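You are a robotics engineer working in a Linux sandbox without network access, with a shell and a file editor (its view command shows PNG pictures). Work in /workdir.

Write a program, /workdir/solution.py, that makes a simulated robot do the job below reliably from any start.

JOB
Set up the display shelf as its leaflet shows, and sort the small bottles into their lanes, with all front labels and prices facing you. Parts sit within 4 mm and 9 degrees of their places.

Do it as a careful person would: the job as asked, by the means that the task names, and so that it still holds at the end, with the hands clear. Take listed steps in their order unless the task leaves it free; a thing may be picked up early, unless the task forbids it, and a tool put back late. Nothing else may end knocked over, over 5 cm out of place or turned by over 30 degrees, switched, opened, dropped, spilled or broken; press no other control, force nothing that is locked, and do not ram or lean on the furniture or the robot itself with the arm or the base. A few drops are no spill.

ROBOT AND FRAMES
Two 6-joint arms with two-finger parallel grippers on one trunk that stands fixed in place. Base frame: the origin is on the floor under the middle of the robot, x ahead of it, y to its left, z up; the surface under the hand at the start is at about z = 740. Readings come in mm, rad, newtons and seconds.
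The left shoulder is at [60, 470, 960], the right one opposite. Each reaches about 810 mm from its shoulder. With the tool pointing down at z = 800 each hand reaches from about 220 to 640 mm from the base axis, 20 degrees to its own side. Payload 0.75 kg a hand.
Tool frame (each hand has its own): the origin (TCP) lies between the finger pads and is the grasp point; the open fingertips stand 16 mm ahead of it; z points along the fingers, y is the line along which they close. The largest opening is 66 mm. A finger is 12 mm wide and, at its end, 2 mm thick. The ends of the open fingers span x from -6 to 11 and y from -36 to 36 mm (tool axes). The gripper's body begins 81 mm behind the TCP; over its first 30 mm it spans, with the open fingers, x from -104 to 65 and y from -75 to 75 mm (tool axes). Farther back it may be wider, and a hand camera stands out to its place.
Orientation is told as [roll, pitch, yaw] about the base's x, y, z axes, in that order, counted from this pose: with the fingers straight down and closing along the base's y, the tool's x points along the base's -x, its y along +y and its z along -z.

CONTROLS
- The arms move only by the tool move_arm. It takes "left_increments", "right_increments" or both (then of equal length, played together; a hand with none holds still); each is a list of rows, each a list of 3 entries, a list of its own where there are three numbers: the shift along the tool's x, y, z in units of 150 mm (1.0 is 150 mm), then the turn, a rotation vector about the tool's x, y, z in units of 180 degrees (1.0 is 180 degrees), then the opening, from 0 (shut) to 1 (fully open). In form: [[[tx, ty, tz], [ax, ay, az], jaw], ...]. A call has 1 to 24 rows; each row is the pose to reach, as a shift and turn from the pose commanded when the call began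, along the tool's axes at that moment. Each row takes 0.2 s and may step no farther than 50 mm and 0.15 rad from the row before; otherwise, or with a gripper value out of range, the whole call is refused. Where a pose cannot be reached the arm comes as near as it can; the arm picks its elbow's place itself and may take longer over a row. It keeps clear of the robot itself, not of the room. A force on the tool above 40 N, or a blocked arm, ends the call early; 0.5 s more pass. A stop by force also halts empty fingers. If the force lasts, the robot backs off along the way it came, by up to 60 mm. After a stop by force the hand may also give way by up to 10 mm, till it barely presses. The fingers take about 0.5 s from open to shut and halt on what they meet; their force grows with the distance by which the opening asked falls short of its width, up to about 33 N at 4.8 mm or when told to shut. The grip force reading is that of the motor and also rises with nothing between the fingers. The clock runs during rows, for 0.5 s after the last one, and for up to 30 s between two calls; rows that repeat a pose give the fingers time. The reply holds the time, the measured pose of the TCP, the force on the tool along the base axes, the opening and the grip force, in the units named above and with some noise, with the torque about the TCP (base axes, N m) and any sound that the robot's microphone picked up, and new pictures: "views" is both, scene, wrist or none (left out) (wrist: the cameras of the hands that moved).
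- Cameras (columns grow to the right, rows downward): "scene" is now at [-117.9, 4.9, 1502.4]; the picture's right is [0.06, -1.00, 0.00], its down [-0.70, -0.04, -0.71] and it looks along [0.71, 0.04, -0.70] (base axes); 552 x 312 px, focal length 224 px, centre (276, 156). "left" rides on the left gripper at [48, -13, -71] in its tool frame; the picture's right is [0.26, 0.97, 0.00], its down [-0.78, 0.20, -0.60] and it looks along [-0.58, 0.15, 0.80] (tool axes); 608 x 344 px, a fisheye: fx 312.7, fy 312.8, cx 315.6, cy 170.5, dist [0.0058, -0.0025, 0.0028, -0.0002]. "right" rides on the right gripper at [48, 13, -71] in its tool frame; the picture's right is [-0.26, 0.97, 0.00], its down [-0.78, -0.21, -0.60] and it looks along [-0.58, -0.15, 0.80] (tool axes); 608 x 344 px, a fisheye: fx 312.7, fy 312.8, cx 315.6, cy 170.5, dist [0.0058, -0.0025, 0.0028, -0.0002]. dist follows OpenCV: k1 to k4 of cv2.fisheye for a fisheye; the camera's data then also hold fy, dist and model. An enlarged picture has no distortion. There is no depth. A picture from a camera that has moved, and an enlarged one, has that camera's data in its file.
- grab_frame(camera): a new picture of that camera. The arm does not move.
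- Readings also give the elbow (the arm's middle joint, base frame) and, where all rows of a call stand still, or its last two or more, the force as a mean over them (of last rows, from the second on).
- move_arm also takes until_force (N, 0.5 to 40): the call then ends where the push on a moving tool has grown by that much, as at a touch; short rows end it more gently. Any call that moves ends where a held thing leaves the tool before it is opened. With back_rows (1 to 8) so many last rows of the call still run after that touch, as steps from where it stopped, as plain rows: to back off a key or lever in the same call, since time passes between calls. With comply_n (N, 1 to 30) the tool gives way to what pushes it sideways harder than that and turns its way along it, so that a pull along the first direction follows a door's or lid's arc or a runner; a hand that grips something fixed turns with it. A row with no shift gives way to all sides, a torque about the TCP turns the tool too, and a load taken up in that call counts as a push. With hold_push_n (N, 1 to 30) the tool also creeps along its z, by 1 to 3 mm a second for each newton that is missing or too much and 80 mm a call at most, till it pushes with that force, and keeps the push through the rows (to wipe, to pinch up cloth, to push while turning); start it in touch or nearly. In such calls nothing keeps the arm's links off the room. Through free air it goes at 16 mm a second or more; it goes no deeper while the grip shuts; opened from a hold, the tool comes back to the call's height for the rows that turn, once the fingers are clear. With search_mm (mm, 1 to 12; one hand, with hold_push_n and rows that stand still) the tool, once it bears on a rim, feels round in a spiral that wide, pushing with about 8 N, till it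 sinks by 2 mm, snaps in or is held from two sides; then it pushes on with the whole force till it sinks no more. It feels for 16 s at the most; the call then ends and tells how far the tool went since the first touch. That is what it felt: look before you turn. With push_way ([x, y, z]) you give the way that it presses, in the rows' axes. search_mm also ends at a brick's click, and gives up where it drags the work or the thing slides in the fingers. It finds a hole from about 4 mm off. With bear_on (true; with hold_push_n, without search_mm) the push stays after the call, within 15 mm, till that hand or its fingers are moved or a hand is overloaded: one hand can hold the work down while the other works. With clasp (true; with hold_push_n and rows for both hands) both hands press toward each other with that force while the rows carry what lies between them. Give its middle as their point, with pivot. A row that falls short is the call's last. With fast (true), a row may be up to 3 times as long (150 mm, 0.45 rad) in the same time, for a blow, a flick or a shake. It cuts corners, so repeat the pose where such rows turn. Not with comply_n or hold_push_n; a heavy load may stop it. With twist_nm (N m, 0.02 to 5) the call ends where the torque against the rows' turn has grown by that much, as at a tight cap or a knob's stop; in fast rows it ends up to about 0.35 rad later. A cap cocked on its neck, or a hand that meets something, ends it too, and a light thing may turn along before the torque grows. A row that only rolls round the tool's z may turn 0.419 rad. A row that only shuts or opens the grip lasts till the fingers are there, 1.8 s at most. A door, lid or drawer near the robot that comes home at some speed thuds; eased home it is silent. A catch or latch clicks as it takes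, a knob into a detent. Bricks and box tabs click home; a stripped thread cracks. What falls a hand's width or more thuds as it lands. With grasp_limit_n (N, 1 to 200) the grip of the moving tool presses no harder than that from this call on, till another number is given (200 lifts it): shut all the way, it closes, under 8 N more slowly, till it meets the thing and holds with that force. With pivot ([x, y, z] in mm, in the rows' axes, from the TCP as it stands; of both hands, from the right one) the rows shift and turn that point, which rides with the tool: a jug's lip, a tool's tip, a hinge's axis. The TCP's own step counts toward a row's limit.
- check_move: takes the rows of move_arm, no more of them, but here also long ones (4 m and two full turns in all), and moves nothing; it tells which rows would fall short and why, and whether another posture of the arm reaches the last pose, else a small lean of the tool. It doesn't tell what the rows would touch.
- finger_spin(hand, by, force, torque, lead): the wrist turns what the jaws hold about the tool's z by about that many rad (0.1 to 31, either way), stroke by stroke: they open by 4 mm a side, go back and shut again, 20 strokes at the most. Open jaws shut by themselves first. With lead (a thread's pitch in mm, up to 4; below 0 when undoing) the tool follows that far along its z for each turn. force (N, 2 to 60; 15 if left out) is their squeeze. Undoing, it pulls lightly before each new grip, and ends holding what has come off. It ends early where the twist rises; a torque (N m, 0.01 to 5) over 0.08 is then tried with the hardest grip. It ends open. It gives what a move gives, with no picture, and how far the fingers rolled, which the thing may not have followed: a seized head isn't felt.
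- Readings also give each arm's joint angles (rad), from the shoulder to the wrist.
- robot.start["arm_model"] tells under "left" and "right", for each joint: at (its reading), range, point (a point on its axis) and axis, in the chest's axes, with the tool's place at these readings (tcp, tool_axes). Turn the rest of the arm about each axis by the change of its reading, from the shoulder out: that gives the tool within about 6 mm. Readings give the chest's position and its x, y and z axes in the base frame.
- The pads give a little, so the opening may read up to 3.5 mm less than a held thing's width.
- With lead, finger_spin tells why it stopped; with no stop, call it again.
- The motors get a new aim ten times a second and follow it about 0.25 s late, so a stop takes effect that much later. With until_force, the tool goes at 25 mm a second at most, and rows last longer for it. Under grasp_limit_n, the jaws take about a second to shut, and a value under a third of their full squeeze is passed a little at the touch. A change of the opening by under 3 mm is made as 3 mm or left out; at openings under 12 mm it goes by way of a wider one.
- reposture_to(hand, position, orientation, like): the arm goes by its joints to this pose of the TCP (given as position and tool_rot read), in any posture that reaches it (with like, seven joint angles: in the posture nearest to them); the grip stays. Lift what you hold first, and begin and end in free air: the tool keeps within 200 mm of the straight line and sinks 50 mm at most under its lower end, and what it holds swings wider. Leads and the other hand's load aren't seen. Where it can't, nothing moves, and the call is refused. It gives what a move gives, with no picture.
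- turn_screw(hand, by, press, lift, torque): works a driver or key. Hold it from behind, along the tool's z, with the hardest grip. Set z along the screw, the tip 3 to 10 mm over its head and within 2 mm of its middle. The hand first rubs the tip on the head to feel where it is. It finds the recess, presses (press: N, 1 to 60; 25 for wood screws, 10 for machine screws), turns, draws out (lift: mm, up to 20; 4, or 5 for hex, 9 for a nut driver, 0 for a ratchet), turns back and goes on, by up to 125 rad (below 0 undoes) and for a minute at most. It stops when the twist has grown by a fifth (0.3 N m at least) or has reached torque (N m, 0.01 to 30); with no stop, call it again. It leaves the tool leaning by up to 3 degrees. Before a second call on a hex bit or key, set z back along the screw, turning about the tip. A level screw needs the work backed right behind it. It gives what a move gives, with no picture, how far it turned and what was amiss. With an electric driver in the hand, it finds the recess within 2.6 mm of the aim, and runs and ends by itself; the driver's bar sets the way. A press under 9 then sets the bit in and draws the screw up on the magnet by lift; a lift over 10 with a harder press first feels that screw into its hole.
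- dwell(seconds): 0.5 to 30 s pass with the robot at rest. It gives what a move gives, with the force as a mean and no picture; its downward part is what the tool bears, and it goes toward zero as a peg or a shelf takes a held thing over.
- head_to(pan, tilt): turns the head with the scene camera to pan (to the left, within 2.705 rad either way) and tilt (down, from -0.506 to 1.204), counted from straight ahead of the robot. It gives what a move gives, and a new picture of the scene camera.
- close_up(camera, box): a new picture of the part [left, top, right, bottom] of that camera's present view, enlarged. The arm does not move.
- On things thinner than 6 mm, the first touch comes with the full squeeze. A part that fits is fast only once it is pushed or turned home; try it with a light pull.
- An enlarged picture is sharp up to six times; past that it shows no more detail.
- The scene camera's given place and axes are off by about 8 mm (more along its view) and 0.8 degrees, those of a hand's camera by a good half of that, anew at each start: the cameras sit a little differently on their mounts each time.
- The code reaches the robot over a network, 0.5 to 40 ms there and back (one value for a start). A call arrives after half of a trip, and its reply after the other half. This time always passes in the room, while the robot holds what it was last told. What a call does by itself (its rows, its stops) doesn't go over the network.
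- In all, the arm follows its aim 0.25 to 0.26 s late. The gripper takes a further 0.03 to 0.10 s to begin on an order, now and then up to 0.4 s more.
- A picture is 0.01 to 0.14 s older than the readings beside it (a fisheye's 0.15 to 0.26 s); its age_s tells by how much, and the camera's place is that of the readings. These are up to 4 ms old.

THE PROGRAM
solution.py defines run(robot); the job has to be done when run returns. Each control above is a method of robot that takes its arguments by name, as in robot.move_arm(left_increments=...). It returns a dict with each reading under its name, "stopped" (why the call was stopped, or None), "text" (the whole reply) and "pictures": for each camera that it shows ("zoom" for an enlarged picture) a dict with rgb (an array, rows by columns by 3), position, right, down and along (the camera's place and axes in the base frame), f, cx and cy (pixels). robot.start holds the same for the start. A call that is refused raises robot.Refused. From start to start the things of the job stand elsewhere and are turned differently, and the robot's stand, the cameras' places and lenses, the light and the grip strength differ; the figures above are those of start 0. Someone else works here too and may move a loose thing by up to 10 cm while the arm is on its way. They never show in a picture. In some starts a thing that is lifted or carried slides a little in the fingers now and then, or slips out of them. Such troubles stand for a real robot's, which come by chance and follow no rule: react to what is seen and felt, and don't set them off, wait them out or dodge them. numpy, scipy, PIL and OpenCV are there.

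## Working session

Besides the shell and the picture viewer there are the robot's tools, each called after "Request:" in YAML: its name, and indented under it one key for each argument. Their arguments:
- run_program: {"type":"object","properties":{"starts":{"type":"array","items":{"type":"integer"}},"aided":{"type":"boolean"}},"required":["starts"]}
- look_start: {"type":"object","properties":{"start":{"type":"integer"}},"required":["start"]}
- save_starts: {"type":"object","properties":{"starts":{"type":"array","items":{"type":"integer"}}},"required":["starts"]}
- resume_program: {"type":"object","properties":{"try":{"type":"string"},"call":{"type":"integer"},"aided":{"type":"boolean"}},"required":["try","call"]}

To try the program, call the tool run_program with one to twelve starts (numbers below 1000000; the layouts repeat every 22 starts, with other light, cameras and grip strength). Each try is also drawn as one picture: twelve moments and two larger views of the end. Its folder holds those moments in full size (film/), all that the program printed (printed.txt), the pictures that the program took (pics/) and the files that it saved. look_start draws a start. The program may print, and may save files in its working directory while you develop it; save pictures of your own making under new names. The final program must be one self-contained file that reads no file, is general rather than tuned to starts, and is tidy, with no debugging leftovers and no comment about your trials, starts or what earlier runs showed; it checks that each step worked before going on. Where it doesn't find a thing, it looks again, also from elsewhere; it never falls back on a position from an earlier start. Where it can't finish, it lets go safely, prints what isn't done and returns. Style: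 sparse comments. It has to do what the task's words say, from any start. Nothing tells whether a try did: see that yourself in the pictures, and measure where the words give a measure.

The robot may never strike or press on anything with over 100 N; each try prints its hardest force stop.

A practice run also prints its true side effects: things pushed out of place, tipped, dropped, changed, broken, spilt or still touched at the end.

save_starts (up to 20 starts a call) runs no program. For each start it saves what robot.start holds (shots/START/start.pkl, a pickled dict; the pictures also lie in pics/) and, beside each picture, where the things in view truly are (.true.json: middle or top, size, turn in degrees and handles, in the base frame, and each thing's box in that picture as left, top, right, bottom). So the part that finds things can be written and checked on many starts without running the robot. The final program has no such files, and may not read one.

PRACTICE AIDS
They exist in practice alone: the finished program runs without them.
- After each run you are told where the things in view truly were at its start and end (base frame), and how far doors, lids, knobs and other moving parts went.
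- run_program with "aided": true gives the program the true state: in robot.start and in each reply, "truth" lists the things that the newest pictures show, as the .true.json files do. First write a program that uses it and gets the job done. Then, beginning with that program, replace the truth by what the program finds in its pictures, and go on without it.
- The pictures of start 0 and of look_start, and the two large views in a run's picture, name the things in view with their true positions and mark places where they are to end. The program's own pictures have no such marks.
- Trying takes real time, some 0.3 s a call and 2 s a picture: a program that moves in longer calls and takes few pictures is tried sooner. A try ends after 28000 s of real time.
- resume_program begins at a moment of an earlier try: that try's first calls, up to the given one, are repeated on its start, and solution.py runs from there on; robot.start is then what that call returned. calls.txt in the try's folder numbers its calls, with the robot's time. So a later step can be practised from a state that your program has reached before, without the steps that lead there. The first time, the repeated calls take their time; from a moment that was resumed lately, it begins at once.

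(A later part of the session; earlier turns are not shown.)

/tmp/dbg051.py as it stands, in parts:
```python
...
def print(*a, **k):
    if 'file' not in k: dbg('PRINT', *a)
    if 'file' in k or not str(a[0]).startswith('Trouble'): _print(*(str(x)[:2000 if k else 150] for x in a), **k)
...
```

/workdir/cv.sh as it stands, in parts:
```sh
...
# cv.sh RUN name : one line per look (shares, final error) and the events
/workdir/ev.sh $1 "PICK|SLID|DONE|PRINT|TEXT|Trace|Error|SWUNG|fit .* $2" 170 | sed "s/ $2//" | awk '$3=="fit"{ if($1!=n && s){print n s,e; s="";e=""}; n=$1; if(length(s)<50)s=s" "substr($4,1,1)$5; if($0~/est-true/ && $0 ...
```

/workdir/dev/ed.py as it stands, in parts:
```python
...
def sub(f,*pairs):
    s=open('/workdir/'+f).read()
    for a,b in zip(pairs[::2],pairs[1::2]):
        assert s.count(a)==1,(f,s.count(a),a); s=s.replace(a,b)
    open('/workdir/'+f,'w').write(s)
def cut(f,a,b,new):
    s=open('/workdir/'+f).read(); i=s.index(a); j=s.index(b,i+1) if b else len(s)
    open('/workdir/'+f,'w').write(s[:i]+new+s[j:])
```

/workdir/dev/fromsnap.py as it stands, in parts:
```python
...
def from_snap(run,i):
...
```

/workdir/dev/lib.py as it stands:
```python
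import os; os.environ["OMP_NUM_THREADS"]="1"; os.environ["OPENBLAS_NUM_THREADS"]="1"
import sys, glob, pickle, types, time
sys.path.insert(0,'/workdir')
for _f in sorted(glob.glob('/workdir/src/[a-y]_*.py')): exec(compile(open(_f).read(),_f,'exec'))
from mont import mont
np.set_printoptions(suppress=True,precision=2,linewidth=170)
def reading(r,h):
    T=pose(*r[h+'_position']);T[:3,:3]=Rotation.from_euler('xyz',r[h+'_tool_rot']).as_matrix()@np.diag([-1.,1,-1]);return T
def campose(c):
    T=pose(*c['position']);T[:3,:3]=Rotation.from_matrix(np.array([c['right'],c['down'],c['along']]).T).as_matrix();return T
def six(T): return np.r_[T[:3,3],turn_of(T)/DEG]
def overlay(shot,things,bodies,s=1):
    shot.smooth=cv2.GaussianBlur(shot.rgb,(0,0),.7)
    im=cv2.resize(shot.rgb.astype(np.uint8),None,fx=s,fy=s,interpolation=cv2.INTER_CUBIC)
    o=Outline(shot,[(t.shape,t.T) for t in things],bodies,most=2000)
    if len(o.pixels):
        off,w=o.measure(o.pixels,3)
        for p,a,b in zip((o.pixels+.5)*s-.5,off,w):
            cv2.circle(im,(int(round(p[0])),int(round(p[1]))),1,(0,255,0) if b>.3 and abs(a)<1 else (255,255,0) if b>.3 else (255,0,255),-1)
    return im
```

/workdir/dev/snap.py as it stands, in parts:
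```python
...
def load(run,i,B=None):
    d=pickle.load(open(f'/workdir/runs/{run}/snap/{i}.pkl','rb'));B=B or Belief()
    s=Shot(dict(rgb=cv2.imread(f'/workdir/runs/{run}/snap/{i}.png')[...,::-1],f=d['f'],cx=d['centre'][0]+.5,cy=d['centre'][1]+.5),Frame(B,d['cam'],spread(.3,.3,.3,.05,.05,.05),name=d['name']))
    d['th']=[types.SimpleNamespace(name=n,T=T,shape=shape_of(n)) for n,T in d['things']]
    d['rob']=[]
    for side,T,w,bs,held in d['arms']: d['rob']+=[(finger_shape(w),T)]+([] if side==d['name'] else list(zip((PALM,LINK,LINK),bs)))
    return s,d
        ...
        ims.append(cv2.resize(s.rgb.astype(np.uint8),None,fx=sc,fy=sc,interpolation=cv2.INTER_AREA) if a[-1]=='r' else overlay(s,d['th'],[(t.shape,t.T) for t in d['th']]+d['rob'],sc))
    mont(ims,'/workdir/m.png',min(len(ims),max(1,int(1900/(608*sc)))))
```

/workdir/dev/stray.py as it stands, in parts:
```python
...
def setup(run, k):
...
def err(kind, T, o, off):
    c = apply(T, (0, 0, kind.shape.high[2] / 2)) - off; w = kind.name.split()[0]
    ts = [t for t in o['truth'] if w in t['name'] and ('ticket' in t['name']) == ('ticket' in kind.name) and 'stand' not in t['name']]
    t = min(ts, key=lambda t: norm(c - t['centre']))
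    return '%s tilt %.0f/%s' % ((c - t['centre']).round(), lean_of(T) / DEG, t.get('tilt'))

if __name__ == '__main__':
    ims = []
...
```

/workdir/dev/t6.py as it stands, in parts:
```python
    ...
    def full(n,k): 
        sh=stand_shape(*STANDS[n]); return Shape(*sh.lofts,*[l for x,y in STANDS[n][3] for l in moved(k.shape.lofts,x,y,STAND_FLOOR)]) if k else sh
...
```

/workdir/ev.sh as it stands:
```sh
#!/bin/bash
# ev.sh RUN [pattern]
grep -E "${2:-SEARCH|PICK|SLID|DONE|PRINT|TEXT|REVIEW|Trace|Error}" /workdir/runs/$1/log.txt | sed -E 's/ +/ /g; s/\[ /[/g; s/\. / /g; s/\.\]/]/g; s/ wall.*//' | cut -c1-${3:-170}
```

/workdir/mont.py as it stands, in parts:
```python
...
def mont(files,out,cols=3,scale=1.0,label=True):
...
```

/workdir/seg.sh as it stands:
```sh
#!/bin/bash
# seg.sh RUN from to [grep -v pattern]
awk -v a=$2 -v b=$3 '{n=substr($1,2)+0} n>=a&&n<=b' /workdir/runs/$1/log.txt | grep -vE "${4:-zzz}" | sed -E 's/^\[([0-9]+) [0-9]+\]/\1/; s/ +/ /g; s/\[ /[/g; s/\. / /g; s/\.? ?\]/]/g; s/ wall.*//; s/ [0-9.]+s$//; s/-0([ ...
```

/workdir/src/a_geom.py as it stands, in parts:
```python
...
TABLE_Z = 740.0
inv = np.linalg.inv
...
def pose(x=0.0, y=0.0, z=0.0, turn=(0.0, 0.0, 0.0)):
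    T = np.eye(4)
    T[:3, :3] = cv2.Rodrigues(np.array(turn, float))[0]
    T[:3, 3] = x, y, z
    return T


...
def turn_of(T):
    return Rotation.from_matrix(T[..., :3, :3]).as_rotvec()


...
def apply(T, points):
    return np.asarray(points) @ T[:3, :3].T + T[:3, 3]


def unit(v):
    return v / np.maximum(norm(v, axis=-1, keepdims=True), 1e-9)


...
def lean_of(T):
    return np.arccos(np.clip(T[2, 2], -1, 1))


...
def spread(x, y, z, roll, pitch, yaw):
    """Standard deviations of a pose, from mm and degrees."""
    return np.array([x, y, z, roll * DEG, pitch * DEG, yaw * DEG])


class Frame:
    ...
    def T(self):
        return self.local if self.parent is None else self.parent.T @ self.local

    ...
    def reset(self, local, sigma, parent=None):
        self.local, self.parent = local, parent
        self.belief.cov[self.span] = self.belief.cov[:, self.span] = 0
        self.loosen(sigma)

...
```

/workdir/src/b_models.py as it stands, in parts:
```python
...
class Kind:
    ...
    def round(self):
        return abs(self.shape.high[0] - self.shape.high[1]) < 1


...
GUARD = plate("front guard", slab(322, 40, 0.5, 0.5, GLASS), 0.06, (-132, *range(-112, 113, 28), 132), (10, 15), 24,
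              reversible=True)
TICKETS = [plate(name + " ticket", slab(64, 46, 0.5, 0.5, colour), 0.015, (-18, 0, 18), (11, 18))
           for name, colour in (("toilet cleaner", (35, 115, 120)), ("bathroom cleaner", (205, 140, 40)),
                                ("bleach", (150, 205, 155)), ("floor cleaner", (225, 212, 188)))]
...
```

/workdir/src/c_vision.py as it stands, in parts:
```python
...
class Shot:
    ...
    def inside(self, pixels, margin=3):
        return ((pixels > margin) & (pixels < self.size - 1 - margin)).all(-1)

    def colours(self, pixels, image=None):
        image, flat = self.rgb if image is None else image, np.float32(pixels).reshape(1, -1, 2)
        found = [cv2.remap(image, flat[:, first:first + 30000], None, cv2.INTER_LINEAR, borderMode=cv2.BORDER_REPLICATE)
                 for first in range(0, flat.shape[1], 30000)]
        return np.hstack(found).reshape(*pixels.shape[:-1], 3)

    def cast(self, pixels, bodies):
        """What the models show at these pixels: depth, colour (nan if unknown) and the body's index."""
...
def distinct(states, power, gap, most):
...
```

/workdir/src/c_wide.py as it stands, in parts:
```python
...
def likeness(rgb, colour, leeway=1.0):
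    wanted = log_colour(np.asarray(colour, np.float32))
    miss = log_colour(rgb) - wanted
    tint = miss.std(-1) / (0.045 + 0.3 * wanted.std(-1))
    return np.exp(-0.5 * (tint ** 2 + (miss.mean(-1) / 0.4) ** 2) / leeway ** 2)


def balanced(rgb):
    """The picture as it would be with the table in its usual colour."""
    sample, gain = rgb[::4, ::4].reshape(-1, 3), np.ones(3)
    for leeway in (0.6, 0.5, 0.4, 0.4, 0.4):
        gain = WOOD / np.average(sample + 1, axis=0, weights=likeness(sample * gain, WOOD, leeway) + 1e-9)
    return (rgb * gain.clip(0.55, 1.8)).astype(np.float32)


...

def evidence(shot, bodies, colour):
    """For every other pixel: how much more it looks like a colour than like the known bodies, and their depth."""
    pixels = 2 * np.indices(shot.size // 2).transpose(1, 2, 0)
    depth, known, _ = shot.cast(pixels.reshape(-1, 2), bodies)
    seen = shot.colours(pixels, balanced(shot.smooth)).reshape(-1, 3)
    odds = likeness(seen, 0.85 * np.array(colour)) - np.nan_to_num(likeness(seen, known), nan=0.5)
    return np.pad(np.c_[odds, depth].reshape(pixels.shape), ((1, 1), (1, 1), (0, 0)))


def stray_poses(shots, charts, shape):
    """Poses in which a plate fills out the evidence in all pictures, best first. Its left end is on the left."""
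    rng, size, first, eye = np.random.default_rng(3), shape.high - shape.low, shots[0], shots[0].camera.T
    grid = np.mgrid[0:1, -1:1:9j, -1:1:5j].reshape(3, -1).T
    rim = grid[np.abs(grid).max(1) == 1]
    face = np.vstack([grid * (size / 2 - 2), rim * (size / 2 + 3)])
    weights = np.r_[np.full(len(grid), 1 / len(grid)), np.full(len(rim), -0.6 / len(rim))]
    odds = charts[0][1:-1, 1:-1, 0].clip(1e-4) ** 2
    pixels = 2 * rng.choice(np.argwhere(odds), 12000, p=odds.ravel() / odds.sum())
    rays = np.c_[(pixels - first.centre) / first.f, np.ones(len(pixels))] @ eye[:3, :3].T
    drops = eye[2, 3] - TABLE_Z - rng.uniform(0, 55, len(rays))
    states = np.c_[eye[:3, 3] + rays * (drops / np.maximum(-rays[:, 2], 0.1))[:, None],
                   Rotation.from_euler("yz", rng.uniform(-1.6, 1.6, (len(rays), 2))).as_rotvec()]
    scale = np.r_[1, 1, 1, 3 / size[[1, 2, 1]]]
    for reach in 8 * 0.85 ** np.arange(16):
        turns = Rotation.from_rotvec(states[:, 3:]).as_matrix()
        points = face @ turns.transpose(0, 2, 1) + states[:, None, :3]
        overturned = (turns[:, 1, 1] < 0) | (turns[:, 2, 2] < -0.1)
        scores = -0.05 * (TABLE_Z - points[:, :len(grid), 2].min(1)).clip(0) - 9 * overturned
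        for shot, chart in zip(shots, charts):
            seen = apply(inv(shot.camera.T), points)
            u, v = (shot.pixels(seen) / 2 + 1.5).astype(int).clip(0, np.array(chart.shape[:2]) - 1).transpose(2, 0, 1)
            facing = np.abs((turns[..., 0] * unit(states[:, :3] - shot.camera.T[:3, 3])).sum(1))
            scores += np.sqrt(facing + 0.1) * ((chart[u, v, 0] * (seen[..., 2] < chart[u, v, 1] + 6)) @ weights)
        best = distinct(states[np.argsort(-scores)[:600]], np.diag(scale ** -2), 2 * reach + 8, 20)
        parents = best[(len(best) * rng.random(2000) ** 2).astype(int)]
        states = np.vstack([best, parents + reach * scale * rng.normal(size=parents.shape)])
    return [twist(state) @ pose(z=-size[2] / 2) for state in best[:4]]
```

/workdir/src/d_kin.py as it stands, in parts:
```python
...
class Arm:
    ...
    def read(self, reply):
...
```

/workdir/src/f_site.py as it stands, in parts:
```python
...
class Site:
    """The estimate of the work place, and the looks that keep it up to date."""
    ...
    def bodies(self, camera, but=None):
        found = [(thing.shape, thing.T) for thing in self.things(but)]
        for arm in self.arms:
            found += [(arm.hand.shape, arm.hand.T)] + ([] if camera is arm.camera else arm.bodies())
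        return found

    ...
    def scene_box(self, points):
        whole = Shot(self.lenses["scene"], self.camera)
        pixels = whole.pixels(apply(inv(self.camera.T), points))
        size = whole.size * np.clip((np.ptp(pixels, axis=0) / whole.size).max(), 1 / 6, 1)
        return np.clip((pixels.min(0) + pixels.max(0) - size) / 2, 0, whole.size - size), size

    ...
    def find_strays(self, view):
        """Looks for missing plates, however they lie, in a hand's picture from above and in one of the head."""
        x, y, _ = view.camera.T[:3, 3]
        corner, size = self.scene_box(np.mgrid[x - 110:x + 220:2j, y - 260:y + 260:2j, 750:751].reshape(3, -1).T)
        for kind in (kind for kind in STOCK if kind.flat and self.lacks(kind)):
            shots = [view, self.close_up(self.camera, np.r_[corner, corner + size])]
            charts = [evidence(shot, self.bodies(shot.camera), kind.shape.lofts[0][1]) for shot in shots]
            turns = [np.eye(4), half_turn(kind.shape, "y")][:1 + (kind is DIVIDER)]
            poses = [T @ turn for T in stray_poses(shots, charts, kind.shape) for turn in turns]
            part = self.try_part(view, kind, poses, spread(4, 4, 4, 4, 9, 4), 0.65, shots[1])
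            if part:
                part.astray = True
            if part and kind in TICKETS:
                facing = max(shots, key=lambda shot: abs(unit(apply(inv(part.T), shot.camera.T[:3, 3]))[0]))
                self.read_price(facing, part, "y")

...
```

```bash
cd /workdir; rm -rf runs/062*/pics; for r in 062_start2 062_start9; do echo == $r; ./ev.sh $r "PICK|DRAG|PRINT|TEXT|DONE|Trace|Error" 190 | sed 's/tool z.*//; s/PRINT //' | uniq -f2 | head -75; done
```

```text
== 062_start2
[65 97] PICK left divider [425 467 748 -0 -1 0] 
[81 125] Tr DROP divider [426 402 824 -0 -1 1]
[81 125] Trouble: dropped.
[96 136] Tr TRUTH []
[96 136] Tr FOUND []
[99 141] Tr TRUTH []
[99 141] Tr FOUND [('divider', 'est-true [18.6 3.1 -0.7] yaw 140 tilt 174/5')]
[99 141] PICK left divider [357 466 748 -0 -1 0] 
[137 189] DONE divider [0.1 0.7 -0 -0 0.1 0.1] est-true [19.7 3.1 0.1] yaw 0 tilt 0/0
[137 189] Tr RESULT ok divider
[137 189] PICK left divider [391 466 748 -0 -1 0] 
[151 209] Tr DROP divider [399 426 841 1 -1 -30]
[151 209] Trouble: dropped.
[166 219] Tr TRUTH [('lane divi', [370.0, 411.0, 764.0], -89.0, 60), ('lane divi', [454.0, 438.0, 753.0], -97.0, 66)]
[166 219] Tr FOUND []
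[170 224] Tr TRUTH [('lane divi', [370.0, 411.0, 764.0], -89.0, 60), ('lane divi', [454.0, 438.0, 753.0], -97.0, 66)]
[170 224] Tr FOUND [('divider', 'est-true [18.3 3.5 0.2] yaw -0 tilt 61/60'), ('divider', 'est-true [19 3.7 0.2] yaw 0 tilt 65/66')]
[170 224] PICK FALLEN left divider [364 414 751 0 61 1] 
[179 247] TEXT stopped in row 8 (left hand): the held thing left the tool; the commanded pose is now the measured one ["left joints allow a turn about the tool's z of: [3.142, -2.793]", 'sto
[180 248] Trouble: the left arm stopped: stopped in row 8 (left hand): the held thing left the tool; the commanded pose is now the measured one.
[195 258] Tr TRUTH [('lane divi', [372.0, 413.0, 762.0], -89.0, 90), ('lane divi', [454.0, 438.0, 753.0], -97.0, 66)]
[195 258] Tr FOUND []
[199 264] Tr TRUTH [('lane divi', [372.0, 413.0, 762.0], -89.0, 90), ('lane divi', [454.0, 438.0, 753.0], -97.0, 66)]
[199 264] Tr FOUND [('divider', 'est-true [19 3.4 0.7] yaw -0 tilt 66/66'), ('divider', 'est-true [19.2 3.5 0.3] yaw 1 tilt 90/90')]
[199 264] PICK FALLEN left divider [364 416 762 -0 90 1] 
[207 280] Trouble: the fingers missed the divider.
[218 285] Tr TRUTH [('lane divi', [371.0, 413.0, 762.0], -89.0, 90), ('lane divi', [454.0, 438.0, 753.0], -97.0, 66)]
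[218 285] Tr FOUND []
[222 291] Tr TRUTH [('lane divi', [371.0, 413.0, 762.0], -89.0, 90), ('lane divi', [454.0, 438.0, 753.0], -97.0, 66)]
[222 291] Tr FOUND [('divider', 'est-true [19.3 3.3 0.9] yaw -0 tilt 66/66'), ('divider', 'est-true [20 3.5 0.3] yaw -0 tilt 90/90')]
[222 291] PICK FALLEN left divider [364 416 762 0 90 1] 
[230 308] Trouble: the fingers missed the divider.
[241 313] Tr TRUTH [('lane divi', [371.0, 413.0, 762.0], -90.0, 90), ('lane divi', [454.0, 438.0, 753.0], -97.0, 66)]
[241 313] Tr FOUND []
[245 319] Tr TRUTH [('lane divi', [371.0, 413.0, 762.0], -90.0, 90), ('lane divi', [454.0, 438.0, 753.0], -97.0, 66)]
[245 319] Tr FOUND [('divider', 'est-true [19.5 3.3 0.9] yaw -0 tilt 66/66'), ('divider', 'est-true [19.9 3.4 0.4] yaw 1 tilt 90/90')]
[245 319] PICK FALLEN left divider [363 416 762 0 90 1] 
[253 336] Trouble: the fingers missed the divider.
[264 342] Tr TRUTH [('lane divi', [371.0, 413.0, 762.0], -89.0, 90), ('lane divi', [454.0, 438.0, 753.0], -97.0, 66)]
[264 342] Tr FOUND []
[268 347] Tr TRUTH [('lane divi', [371.0, 413.0, 762.0], -89.0, 90), ('lane divi', [454.0, 438.0, 753.0], -97.0, 66)]
[268 347] Tr FOUND [('divider', 'est-true [19.6 3.1 1.2] yaw -0 tilt 66/66'), ('divider', 'est-true [19.7 3.6 0.4] yaw -0 tilt 90/90')]
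[268 347] PICK FALLEN left divider [363 416 762 0 90 1] 
[277 366] Trouble: the fingers missed the divider.
[288 371] Tr TRUTH [('lane divi', [371.0, 413.0, 762.0], -89.0, 90), ('lane divi', [454.0, 438.0, 753.0], -97.0, 66)]
[288 371] Tr FOUND []
[292 376] Tr TRUTH [('lane divi', [371.0, 413.0, 762.0], -89.0, 90), ('lane divi', [454.0, 438.0, 753.0], -97.0, 66)]
[292 376] Tr FOUND [('divider', 'est-true [19.9 3 1 ] yaw -0 tilt 65/66'), ('divider', 'est-true [19.8 3.6 0.5] yaw -0 tilt 89/90')]
[292 376] PICK FALLEN left divider [363 417 762 0 89 0] 
[300 394] Trouble: the fingers missed the divider.
[311 399] Tr TRUTH [('lane divi', [372.0, 413.0, 762.0], -89.0, 90), ('lane divi', [454.0, 438.0, 753.0], -97.0, 66)]
[311 399] Tr FOUND []
[315 405] Tr TRUTH [('lane divi', [372.0, 413.0, 762.0], -89.0, 90), ('lane divi', [454.0, 438.0, 753.0], -97.0, 66)]
[315 405] Tr FOUND [('divider', 'est-true [19.7 3 0.8] yaw 0 tilt 65/66'), ('divider', 'est-true [19.9 3.7 0.3] yaw 0 tilt 90/90')]
[315 405] PICK FALLEN left divider [364 416 762 -0 90 1] 
[323 422] Trouble: the fingers missed the divider.
[323 422] Tr RESULT FAILED the divider does not get right of lane 2
[323 422] Trouble: no divider can be brought right of lane 1.
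[335 427] Tr TRUTH [('lane divi', [372.0, 413.0, 762.0], -89.0, 90), ('lane divi', [454.0, 438.0, 753.0], -97.0, 66)]
[335 427] Tr FOUND []
[335 427] PICK left divider [392 466 748 -0 1 1] 
[338 435] Trouble: the divider is not where it was.
[350 441] Tr TRUTH [('lane divi', [372.0, 413.0, 762.0], -89.0, 90), ('lane divi', [454.0, 438.0, 753.0], -97.0, 66)]
[350 441] Tr FOUND []
[350 441] PICK left divider [392 465 748 -0 1 1] 
[354 449] Trouble: the divider is not where it was.
[366 455] Tr TRUTH [('lane divi', [372.0, 413.0, 762.0], -89.0, 90), ('lane divi', [454.0, 438.0, 753.0], -97.0, 66)]
[366 455] Tr FOUND []
[366 455] PICK left divider [392 465 748 -0 1 1] 
[370 464] Trouble: the divider is not where it was.
[382 470] Tr TRUTH [('lane divi', [372.0, 413.0, 762.0], -89.0, 90), ('lane divi', [454.0, 438.0, 753.0], -97.0, 66)]
[382 470] Tr FOUND []
[382 470] PICK left divider [392 465 748 -0 5 0] 
[386 478] Trouble: the divider is not where it was.
[398 484] Tr TRUTH [('lane divi', [372.0, 413.0, 762.0], -89.0, 90), ('lane divi', [454.0, 438.0, 753.0], -97.0, 66)]
== 062_start9
[64 95] PICK left divider [364 377 748 -0 -0 12] 
[80 122] Tr DROP divider [424 209 826 -1 -1 42]
[80 122] Trouble: dropped.
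[95 132] Tr TRUTH [('lane divi', [464.0, 319.0, 742.0], -50.0, 90)]
[95 132] Tr FOUND []
[98 138] Tr TRUTH [('lane divi', [464.0, 319.0, 742.0], -50.0, 90)]
[98 138] Tr FOUND [('divider', 'est-true [-2.8 -6.4 0.7] yaw -0 tilt 90/90')]
[98 138] PICK FALLEN left divider [483 330 743 31 -86 31] 
[110 157] PICK HANDOVER right [381 7 934 23 -96 70] [0 -57 34] [14 29 27]
[156 228] DONE divider [-0 0.4 0 0 -0.1 0.1] est-true [-4.9 -6.5 0.1] yaw -1 tilt 0/0
[156 228] Tr RESULT ok divider
[156 228] PICK left divider [331 369 748 -0 -0 12] 
[171 260] Tr DROP divider [406 214 812 -0 -0 -38]
[171 260] Trouble: dropped.
[200 288] DONE divider [-0.5 -0.2 -0.1 -0 0.1 0 ] est-true [-4.5 -6.1 1 ] yaw -1 tilt 0/0
[200 288] Tr RESULT ok divider
[200 288] PICK left divider [298 362 748 -0 -0 12] 
[215 310] Tr DROP divider [308 342 800 -1 -1 -9]
[215 310] Trouble: dropped.
[229 321] Tr TRUTH []
[229 321] Tr FOUND []
[232 326] Tr TRUTH []
[232 326] Tr FOUND [('divider', 'est-true [-1.2 -3.3 0.3] yaw -1 tilt 0/0')]
[232 326] PICK left divider [304 349 760 -0 0 -1] 
[264 371] DONE divider [-0.3 -0.4 -0.1 -0 -0.1 -0.1] est-true [-5 -6.9 1 ] yaw -1 tilt 0/0
[264 371] Tr RESULT ok divider
[271 383] PICK right toilet cleaner ticket [425 -326 748 0 0 3] 
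[284 403] Tr DROP toilet cleaner ticket [402 -75 828 0 -0 1]
[284 403] Trouble: dropped.
[298 414] Tr TRUTH [('toilet cl', [412.0, -160.0, 777.0], -86.0, 76)]
[298 414] Tr FOUND []
[301 420] Tr TRUTH [('toilet cl', [412.0, -160.0, 777.0], -86.0, 76)]
[301 420] Tr FOUND []
[306 431] Tr TRUTH [('toilet cl', [412.0, -160.0, 777.0], -86.0, 76)]
[306 431] Tr FOUND []
[309 435] Tr TRUTH [('toilet cl', [412.0, -160.0, 777.0], -86.0, 76)]
[309 435] Tr FOUND []
[312 441] Tr TRUTH [('toilet cl', [412.0, -160.0, 777.0], -86.0, 76)]
[312 441] Tr FOUND []
[317 450] Tr TRUTH [('toilet cl', [412.0, -160.0, 777.0], -86.0, 76)]
[317 450] Tr FOUND []
[320 455] Tr TRUTH [('toilet cl', [412.0, -160.0, 777.0], -86.0, 76)]
[320 455] Tr FOUND []
[323 460] Tr TRUTH [('toilet cl', [412.0, -160.0, 777.0], -86.0, 76)]
[323 460] Tr FOUND []
[323 460] Trouble: the toilet cleaner ticket has fallen and is not to be found.
[333 466] Tr TRUTH [('toilet cl', [412.0, -160.0, 777.0], -86.0, 76)]
[333 466] Tr FOUND []
[336 473] Tr TRUTH [('toilet cl', [412.0, -160.0, 777.0], -86.0, 76)]
[336 473] Tr FOUND []
[341 484] Tr TRUTH [('toilet cl', [412.0, -160.0, 777.0], -86.0, 76)]
[341 484] Tr FOUND []
[344 488] Tr TRUTH [('toilet cl', [412.0, -160.0, 777.0], -86.0, 76)]
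[344 488] Tr FOUND []
[347 493] Tr TRUTH [('toilet cl', [412.0, -160.0, 777.0], -86.0, 76)]
[347 493] Tr FOUND []
[352 503] Tr TRUTH [('toilet cl', [412.0, -160.0, 777.0], -86.0, 76)]
[352 503] Tr FOUND []
[355 508] Tr TRUTH [('toilet cl', [412.0, -160.0, 777.0], -86.0, 76)]
[355 508] Tr FOUND []
[358 513] Tr TRUTH [('toilet cl', [412.0, -160.0, 777.0], -86.0, 76)]
[358 513] Tr FOUND []
[358 513] Trouble: the toilet cleaner ticket has fallen and is not to be found.
[368 518] Tr TRUTH [('toilet cl', [412.0, -160.0, 777.0], -86.0, 76)]
[368 518] Tr FOUND []
[371 525] Tr TRUTH [('toilet cl', [412.0, -160.0, 777.0], -86.0, 76)]
[371 525] Tr FOUND [('toilet cl', 'est-true [-6.2 -6.1 -1.4] yaw -4 tilt 76/76')]
[371 525] DRAG FALLEN right toilet cleaner ticket [407 -144 770 76 -4 0] [-1 16 26] to [343 -128 770 76 -4 0]
[378 541] Trouble: the right hand has landed on something.
[390 550] Tr TRUTH [('toilet cl', [447.0, -153.0, 746.0], 179.0, 80)]
[390 550] Tr FOUND []
[393 557] Tr TRUTH [('toilet cl', [447.0, -153.0, 746.0], 179.0, 80)]
[393 557] Tr FOUND [('toilet cl', 'est-true [-6.4 -6.9 -1.5] yaw -1 tilt 81/80')]
[393 557] DRAG FALLEN right toilet cleaner ticket [441 -137 741 64 62 -75] [-18 -4 25] to [345 -113 741 64 62 -75]
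[404 581] DRAGGED FALLEN [345 -113 736 63 60 -74] 
```

```bash
cd /workdir; ./seg.sh 062_start2 170 208 "fit (scene|left) (.* things|platf|.*stand|small|.*bottle|.*ticket|front)|label|TRUTH|FOUND" 170 | grep -vE "^(18[1-9]|19[0-8]) "; echo; ./ev.sh 062_start9 "PICK|DRAG|PRINT|TEXT|DONE|Trace|Error" 170 | sed 's/tool z.*//; s/PRINT //' | grep -v "FOUND \[\]" | uniq -f2 | awk '{n=substr($1,2)+0} n>=404' | head -60
```

```text
170 fit left divider .94 [1.8 .2 -.3 .9 -2.7 -.7] e [19 3.7 -.2] yaw 0 tilt 66/66
170 fit scene divider .9 [-.1 0 .1 .2 -.6 -.1] e [19 3.7 .2] yaw 0 tilt 65/66
170 fit left divider .82 [1.4 -.6 .5 -1.2 2.4 3.2] e [17.9 4.1 2.6] yaw 2 tilt 109/66
170 fit scene divider .79 [-.2 -.7 0 -.1 -3.5 -2.3] e [18.5 3.5 .8] yaw 0 tilt 113/66
170 SEARCH 168 True 8 set() [0 1 2 3]
170 REVIEW .8/0 None None None None None None shelf [426.5 168.3 740 0 0 -.1]
170 plan divider 13.1
170 plan divider None
170 PICK FALLEN left divider [364 414 751 0 61 1] tool z [.47, .22, -.85] x [-.11, .98, .19] at [-14 -55 28] room .26
171 go left [370 354 813] err [.2 1 -.3] [-.2 .3 .5] w 66.0 
172 go left [370 354 798] err [.7 -.5 .1] [0 0 0] w 66.0 
174 fit left divider .89 [-.4 -.5 0 -.3 .6 .1] e [18.3 3.1 .3] yaw 0 tilt 62/60
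174 fit scene divider None FAIL e [18.3 3.1 .3] yaw 0 tilt 62/60
174 fit left divider .89 [-.4 -.5 0 -.3 .5 .1] e [18.2 3.1 .3] yaw 0 tilt 62/60
174 fit scene divider None FAIL e [18.2 3.1 .3] yaw 0 tilt 62/60
175 go left [382 359 776] err [1.2 -1.1 .3] [.1 -.4 -.3] w 66.0 
176 go left [382 359 776] err [-.2 -.5 -.6] [0 .1 .1] w 66.0 
177 go left [382 359 772] err [.4 -.6 -.1] [-.4 -.2 0] w 66.0 F[.7, -2.5, 2.2]
178 grip left 49.0 53.8 32.1 shift [-.1 .3 0 -.1 0 .2]
179 TEXT stopped in row 8 (left hand): the held thing left the tool; the commanded pose is now the measured one ["left joints allow a turn about the tool's z of: [3.142, 
180 PRINT Trouble: the left arm stopped: stopped in row 8 (left hand): the held thing left the tool; the commanded pose is now the measured one.
199 fit left divider .91 [-3.3 1.1 1.3 1 9.5 2.9] e [19.6 2.8 2.2] yaw 3 tilt 90/90
199 fit scene divider .89 [2 .3 -.4 -.7 .4 -3] e [19.6 3.5 .1] yaw 1 tilt 90/90
199 fit left divider .83 [-7.8 .8 -.3 -.5 13.2 -1.5] e [19.7 3 2] yaw -3 tilt 87/90
199 fit scene divider .8 [-.3 .5 .6 .3 -3.2 1.6] e [19.6 3.3 .3] yaw -1 tilt 90/90
199 fit left divider .84 [-4.7 1.5 -.2 .3 9 -1.4] e [19.4 2.8 2] yaw -4 tilt 86/90
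199 fit scene divider .79 [0 .6 .3 .3 -3.7 2.5] e [19.3 3.3 .3] yaw -1 tilt 90/90
199 fit left divider .92 [-2.9 1 .6 0 7.3 2.9] e [19.3 2.6 1.7] yaw 4 tilt 92/90
199 fit scene divider .9 [2.4 .5 -.2 -.6 -1.9 -3.9] e [19.2 3.5 .3] yaw 1 tilt 90/90
199 SEARCH 197 True 8 set() [0 1 2 3]
199 REVIEW .8/0 None None None None None None shelf [426.6 168.2 740 0 0 -.1]
199 plan divider None
199 plan divider 11.4
199 PICK FALLEN left divider [364 416 762 0 90 1] tool z [-.0, .01, -1.0] x [-.01, 1.0, .01] at [-14 -28 28] room .36
200 go left [392 388 801] err [.6 0 -.4] [0 0 .1] w 66.0 
202 fit left divider .92 [-.8 -.7 .2 0 1.3 0] e [19.4 2.9 .5] yaw 1 tilt 92/90
202 fit scene divider .85 [1 .3 -.1 .1 -1.2 -.5] e [19.4 3.1 0] yaw 0 tilt 90/90
202 fit left divider .92 [-1 -.6 .2 0 1.6 0] e [19.4 2.9 .5] yaw 1 tilt 92/90
202 fit scene divider .85 [1.2 .3 -.1 .1 -1.4 -.5] e [19.4 3.1 0] yaw 0 tilt 90/90
203 go left [392 388 776] err [-.3 1.2 -.3] [.1 .2 .2] w 66.0 
204 go left [392 388 772] err [-.3 .2 0] [-.2 .1 -.1] w 66.0 F[-.7, -.4, 1.9]
205 grip left 49.0 61.6 33.3 shift [.4 -.8 .7 .1 .2 0]
206 grip left 66.0 66.0 .1 shift [-.4 -.1 .1 0 .1 -.1]
207 go left [391 388 797] err [.8 -1 -.2] [-.2 0 0] w 66.0 
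207 PRINT Trouble: the fingers missed the divider.
208 go left [250 540 1080] err [-2.9 -.1 2.3] [.2 -.5 0] w 66.0 

[404 581] DRAGGED FALLEN [345 -113 736 63 60 -74] 
[404 581] DRAG FALLEN right toilet cleaner ticket [345 -113 736 63 60 -74] [-18 -3 26] to [329 -113 736 63 60 -74]
[407 583] Trouble: the toilet cleaner ticket is not where it was.
[418 592] Tr TRUTH [('toilet cl', [444.0, -152.0, 742.0], 179.0, 90)]
[421 599] Tr FOUND [('toilet cl', 'est-true [-9.6 -4.7 2.6] yaw 1 tilt 97/90')]
[421 599] PICK FALLEN right toilet cleaner ticket [434 -134 747 73 76 -66] 
[433 620] PICK HANDOVER left [371 -9 927 -94 21 65] [0 -25 31] [-15 16 23]
[471 676] DONE toilet cleaner ticket [0.2 -0.6 -0 0 -0.1 0 ] est-true [-3.3 -4.8 0.6] yaw -1 tilt 0/0
[471 676] Tr RESULT ok toilet cleaner ticket
[471 676] PICK right bathroom cleaner ticket [373 -233 748 0 -0 3] 
[486 704] Tr DROP bathroom cleaner ticket [377 98 857 -0 0 -1]
[486 704] Trouble: dropped.
[501 718] Tr TRUTH [('bathroom ', [405.0, 101.0, 770.0], -87.0, 90)]
[504 725] Tr FOUND [('bathroom ', 'est-true [-4 -5.1 -0.4] yaw 1 tilt 89/90')]
[504 725] PICK FALLEN left bathroom cleaner ticket [378 94 769 -3 89 3] 
[515 741] PICK HANDOVER right [330 4 905 14 54 -28] [0 -25 31] [-14 1 23]
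[550 790] DONE bathroom cleaner ticket [0.1 0.5 -4.3 -0.4 -0.6 0 ] est-true [-4.6 -5.5 -3.7] yaw -1 tilt 1/0
[550 790] PICK left bathroom cleaner ticket [379 99 752 -0 -1 -1] 
[595 842] DONE bathroom cleaner ticket [0.1 -0.5 0 0 -0.1 0.3] est-true [-4.4 -4.7 0.6] yaw -0 tilt 0/0
[595 842] Tr RESULT ok bathroom cleaner ticket
[595 842] PICK right bleach ticket [377 -330 747 1 0 3] 
[610 868] Tr DROP bleach ticket [375 -64 819 -0 0 0]
[610 868] Trouble: dropped.
[624 879] Tr TRUTH []
[632 897] Tr FOUND [('bleach ti', array([410., 201., 777., -7., -119., 4]))]
[632 897] Trouble: no bleach ticket can be brought at lane 3.
[642 903] Tr TRUTH []
[645 910] Tr FOUND [('bleach ti', array([404., 48., 769., -0., -129., 0]))]
[645 910] Trouble: no bleach ticket can be brought at lane 3.
[655 918] Tr TRUTH []
[658 925] Tr FOUND [('bleach ti', array([403., -39., 769., -3., -130., 2]))]
[658 925] Trouble: no bleach ticket can be brought at lane 3.
[668 933] Tr TRUTH []
[693 980] Trouble: the bleach ticket has fallen and is not to be found.
[703 986] Tr TRUTH []
[728 1034] Trouble: the bleach ticket has fallen and is not to be found.
[738 1039] Tr TRUTH []
[763 1086] Trouble: the bleach ticket has fallen and is not to be found.
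[773 1092] Tr TRUTH []
[798 1140] Trouble: the bleach ticket has fallen and is not to be found.
[798 1140] Tr RESULT FAILED the bleach ticket does not get at lane 3
[798 1140] Stopped: dev time limit.
[800 1145] Not done: the floor cleaner ticket at lane 4.
```

```bash
cd /workdir; ./seg.sh 062_start9 298 301 "label|TRUTH|FOUND|stand|small|bottle" 170 | tail -14;  ./seg.sh 062_start9 624 632 "label|TRUTH|FOUND|stand|small|bottle" 170 | tail -42 | cut -c1-120; ls runs/062_start9/snap | grep -E "^(299|30[01]|62[5-9]|63[0-2])\.png" | tr '\n' ' '
```

```text
298 fit scene platform 1.0 [0 0 0 0 0 0]
298 SEARCH 10297 False 8 {'toilet ticket'} [0 1 2 3]
299 go right [402 -160 1040] err [.8 -1.3 -2] [-.4 .3 -.3] w 15.0 
300 fit right 4 things .77 [.4 -.2 -.2 0 -.1 0]
301 fit right toilet ticket .27 FAIL e [-10.7 -7 -2.1] yaw -53 tilt 51/76
301 fit scene toilet ticket .8 [-1.8 1.2 .6 .1 3.9 -2.4] e [-9.9 -6.1 -2.4] yaw -57 tilt 53/76
301 fit right toilet ticket None FAIL
301 fit scene toilet ticket None FAIL
301 fit right toilet ticket None FAIL
301 fit scene toilet ticket None FAIL
301 fit right toilet ticket None FAIL
301 fit scene toilet ticket .5 [5 11.5 3.9 5 -.8 -3.5]
301 SEARCH 300 False 8 {'toilet ticket'} [0 1 2 3]
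624 fit scene platform 1.0 [0 0 0 0 0 0]
624 SEARCH 10623 False 8 {'bleach ticket'} [0 1 2 3]
625 go right [376 -160 1040] err [.2 -1 -4.3] [-.3 .5 -.1] w 15.0 
626 fit right 4 things .71 [.2 -.3 .5 0 .2 0]
627 fit right bleach ticket .24 FAIL
627 fit scene bleach ticket .39 FAIL
627 fit right bleach ticket .46 [3.5 1.5 1.7 .5 -5 -.5]
627 fit scene bleach ticket .44 FAIL
627 fit right bleach ticket .4 FAIL
627 fit scene bleach ticket .63 [2.4 .1 -.6 .2 -6.6 -.1]
627 fit right bleach ticket .29 FAIL
627 fit scene bleach ticket .29 FAIL
627 SEARCH 626 False 8 {'bleach ticket'} [0 1 2 3]
628 go right [250 -540 1080] err [-1.2 -.5 4.1] [-.6 -.7 -.2] w 15.0 
630 go left [480 420 1040] err [-.7 .7 -1.9] [-.1 .2 .1] w 15.0 
631 fit left 4 things .62 [.1 .3 .2 -.1 -.1 0]
632 fit left bleach ticket .72 [.3 0 .6 .8 -.9 .3]
632 fit scene bleach ticket .59 [-6.9 3.2 5.1 -.6 -1.8 -1.5]
632 fit left bleach ticket None FAIL
632 fit scene bleach ticket None FAIL
632 SEARCH 631 True 8 set() [0 1 2 3]
632 REVIEW .4/0 .5/0 .5/0 .7/0 1.0/0 None None shelf [403.1 59.5 740 0 0 -.7]
632 plan bleach ticket None
632 PRINT Trouble: no bleach ticket can be brought at lane 3.
300.png 301.png 626.png 627.png 631.png 632.png 
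```

```bash
cd /workdir/dev; python3 - <<'EOF'
from snap import *
run='062_start9'; ims=[]
for ids,kind in (((300,301),TICKETS[0]),((626,627),TICKETS[2])):
    for i in ids:
        s,d=load(run,i); b=[(t.shape,t.T) for t in d['th'] if t.name!=kind.name]+d['rob']
        m=evidence(s,b,kind.shape.lofts[0][1]); e=cv2.resize(((m[1:-1,1:-1,0].T+1)*127).astype(np.uint8),tuple(s.size))[...,None].repeat(3,2)
        ims.append(np.vstack([s.rgb.astype(np.uint8)[:380],e[:380]]))
ims=[np.pad(i,((0,760-len(i)),(0,608-i.shape[1]),(0,0))) for i in ims]
mont(ims,'/workdir/m.png',2)
EOF
```

```text
(no output)
```

View /workdir/m.png

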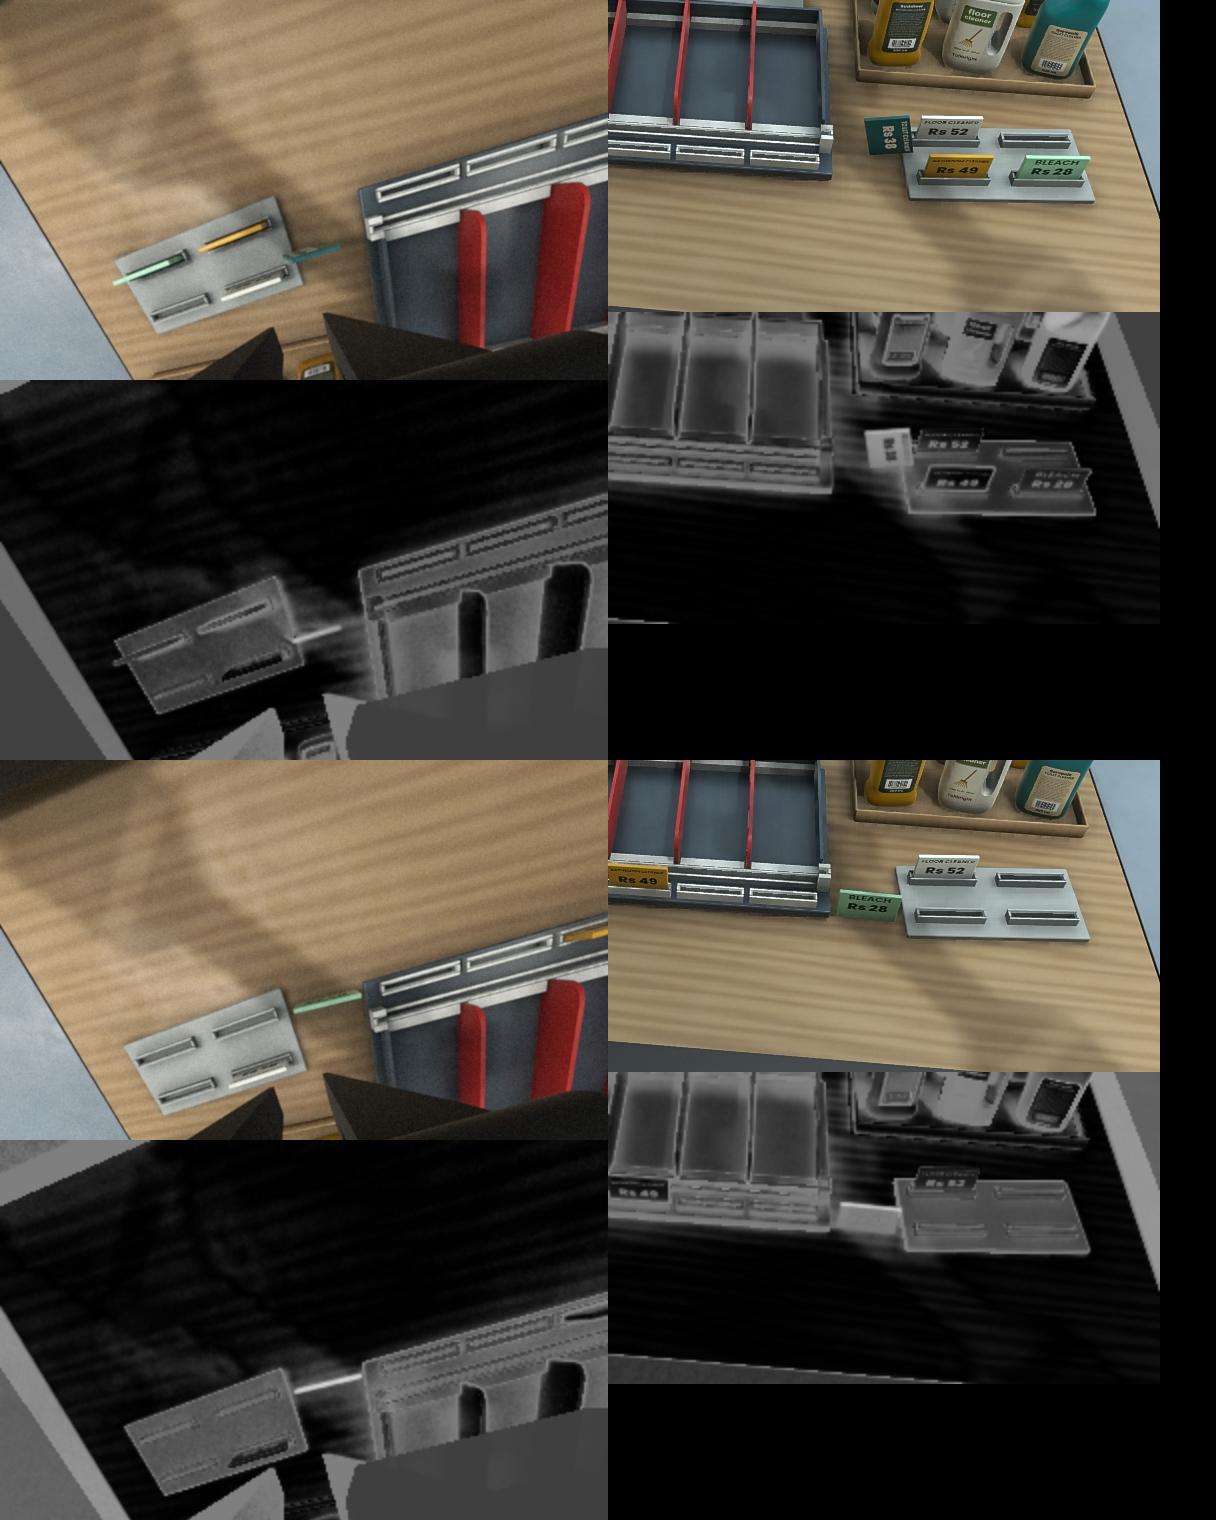

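```bash
cd /workdir/dev; python3 - <<'EOF'
from ed import *
cut('src/c_wide.py','def evidence(',None,'''def evidence(shot, bodies, colour):
    """Gives a function for points of the room: how much more they look like a colour than like the known bodies."""
    pixels = 2 * np.indices(shot.size // 2).transpose(1, 2, 0)
    depth, known, _ = shot.cast(pixels.reshape(-1, 2), bodies)
    seen = shot.colours(pixels, balanced(shot.smooth)).reshape(-1, 3)
    alike = np.max([likeness(seen, light * np.array(colour)) for light in (0.55, 1)], 0)
    chart = np.c_[alike - np.nan_to_num(likeness(seen, known), nan=0.8), depth].reshape(pixels.shape)

    def odds(points):
        points = apply(inv(shot.camera.T), points)
        pixels = shot.pixels(points)
        found = chart[tuple((pixels / 2 + 0.5).astype(int).clip(0, shot.size // 2 - 1).T)].transpose(1, 0, 2)
        return found[..., 0] * (points[..., 2] < found[..., 1] + 6) * shot.inside(pixels)
    return odds


def stray_poses(shots, odds, shape, spots):
    """Poses near some spots in which a plate fills out the evidence of all pictures, best first.

    Of the four that look alike, the one with its top up and its left end on the left is given.
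    """
    rng, half = np.random.default_rng(3), (shape.high - shape.low) / 2
    grid = np.mgrid[0:1, -1:1:9j, -1:1:5j].reshape(3, -1).T
    rim = grid[np.abs(grid).max(1) == 1]
    face = np.vstack([grid * (half - 2), rim * (half + 3)])
    weights = np.r_[np.full(len(grid), 1 / len(grid)), np.full(len(rim), -0.6 / len(rim))]
    chances = np.prod([view(spots[None])[0].clip(0.01) ** 2 for view in odds], 0)
    middles = rng.choice(spots, 20000, p=chances / chances.sum())
    turns = Rotation.from_quat(rng.normal(size=(len(middles), 4))).as_matrix()
    for reach in 8 * 0.85 ** np.arange(16):
        turns[..., 1:] *= np.sign(turns[:, None, (1, 2), (1, 2)])
        turns[..., 0] = np.cross(turns[..., 1], turns[..., 2])
        points = face @ turns.transpose(0, 2, 1) + middles[:, None]
        scores = -0.05 * (TABLE_Z - points[:, :len(grid), 2].min(1)).clip(0)
        for shot, view in zip(shots, odds):
            facing = np.abs((turns[..., 0] * unit(middles - shot.camera.T[:3, 3])).sum(1))
            scores += np.sqrt(facing + 0.1) * (view(points) @ weights)
        ranked = np.c_[middles, turns.reshape(-1, 9), scores][np.argsort(-scores)[:600]]
        best = distinct(ranked, np.diag(np.r_[1, 1, 1, np.tile(half, 3), 0] ** 2), 2 * reach + 8, 20)
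        parents = np.vstack([best, best[(len(best) * rng.random(2000) ** 2).astype(int)]])
        steps = reach * rng.normal(size=(len(parents), 6)) * (np.arange(len(parents)) >= len(best))[:, None]
        middles = parents[:, :3] + steps[:, :3]
        turns = parents[:, 3:12].reshape(-1, 3, 3) @ Rotation.from_rotvec(steps[:, 3:] / half[[1, 2, 1]]).as_matrix()
    global SC; SC = best[:4, 12]
    return [pose(*row[:3], turn=turn_of(row[3:12].reshape(3, 3))) @ pose(z=-half[2]) for row in best[:4]]
''')
sub('src/f_site.py','''        corner, size = self.scene_box(np.mgrid[x - 110:x + 220:2j, y - 260:y + 260:2j, 750:751].reshape(3, -1).T)
''','''        spots = np.mgrid[x - 130:x + 220:4, y - 260:y + 260:4, TABLE_Z + 2:TABLE_Z + 62:4].reshape(3, -1).T
        corner, size = self.scene_box(spots)
''','''            charts = [evidence''','''            odds = [evidence''','stray_poses(shots, charts, kind.shape)','stray_poses(shots, odds, kind.shape, spots)')
s=open('stray.py').read()
s=s[:s.index("if __name__")]+'''
def pair(run, i, j, k, kinds):
    job = from_snap(run, i); s = job.site; shot, d = load(run, i); a = s.arms[k]; sc, e = load(run, j)
    a.camera.reset(inv(a.hand.T) @ d['cam'], spread(.4, .4, .4, .1, .1, .1), a.hand); shot.camera = a.camera
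    s.camera.reset(e['cam'], spread(.2, .2, .2, .02, .02, .02)); sc.camera = s.camera; s.close_up = lambda *a: sc
    s.scene_box = lambda p: (np.zeros(2), np.ones(2))
    s.parts = [p for p in s.parts if p.kind not in kinds or lean_of(p.T) < .05 and abs(p.T[2, 3] - 752) < 6]
    g = next(p for p in s.parts if p.kind is GUARD); o = dict(truth=e['truth'])
    t = [t for t in o['truth'] if t['name'] == 'front guard']
    return job, shot, o, apply(g.T, (0, 0, 20)) - t[0]['centre'] if t else 0
def test(name, job, shot, o, off):
    s = job.site; f = Site.try_part; t = time.time()
    def tp(view, kind, poses, *a):
        p = f(s, view, kind, poses, *a); print(name, kind.name[:9], SC.round(2), err(kind, poses[0], o, off), '=>', p and err(kind, p.T, o, off)); return p
    s.try_part = tp; s.find_strays(shot)
if __name__ == '__main__':
    for n in sys.argv[1:]:
        if n == 'x':
            for i, j, k, kind in ((300, 301, 1, TICKETS[0]), (626, 627, 1, TICKETS[2]), (631, 632, 0, TICKETS[2])): test(i, *pair('062_start9', i, j, k, [kind]))
        else:
            for k in (0, 1): test(n + 'LR'[k], *setup(f'061_start{n}', k))
'''
open('stray.py','w').write(s)
EOF
python3 stray.py x 1 8 > /tmp/a.txt 2>&1 & python3 stray.py 13 20 > /tmp/b.txt 2>&1; wait; cat /tmp/a.txt /tmp/b.txt | sed -E 's/\. +/ /g; s/ +/ /g; s/\.\]/]/g'
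```

```text
Traceback (most recent call last):
 File "/workdir/dev/stray.py", line 37, in <module>
 for i, j, k, kind in ((300, 301, 1, TICKETS[0]), (626, 627, 1, TICKETS[2]), (631, 632, 0, TICKETS[2])): test(i, *pair('062_start9', i, j, k, [kind]))
 ~~~~^^^^^^^^^^^^^^^^^^^^^^^^^^^^^^^^^^^^^^^^^
 File "/workdir/dev/stray.py", line 33, in test
 s.try_part = tp; s.find_strays(shot)
 ~~~~~~~~~~~~~^^^^^^
 File "/workdir/src/f_site.py", line 309, in find_strays
 part = self.try_part(view, kind, poses, spread(4, 4, 4, 4, 9, 4), 0.65, shots[1])
 File "/workdir/dev/stray.py", line 32, in tp
 p = f(s, view, kind, poses, *a); print(name, kind.name[:9], SC.round(2), err(kind, poses[0], o, off), '=>', p and err(kind, p.T, o, off)); return p
 ^^
NameError: name 'SC' is not defined
Traceback (most recent call last):
 File "/workdir/dev/stray.py", line 39, in <module>
 for k in (0, 1): test(n + 'LR'[k], *setup(f'061_start{n}', k))
 ~~~~^^^^^^^^^^^^^^^^^^^^^^^^^^^^^^^^^^^^^^^^^
 File "/workdir/dev/stray.py", line 33, in test
 s.try_part = tp; s.find_strays(shot)
 ~~~~~~~~~~~~~^^^^^^
 File "/workdir/src/f_site.py", line 309, in find_strays
 part = self.try_part(view, kind, poses, spread(4, 4, 4, 4, 9, 4), 0.65, shots[1])
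 File "/workdir/dev/stray.py", line 32, in tp
 p = f(s, view, kind, poses, *a); print(name, kind.name[:9], SC.round(2), err(kind, poses[0], o, off), '=>', p and err(kind, p.T, o, off)); return p
 ^^
NameError: name 'SC' is not defined
```

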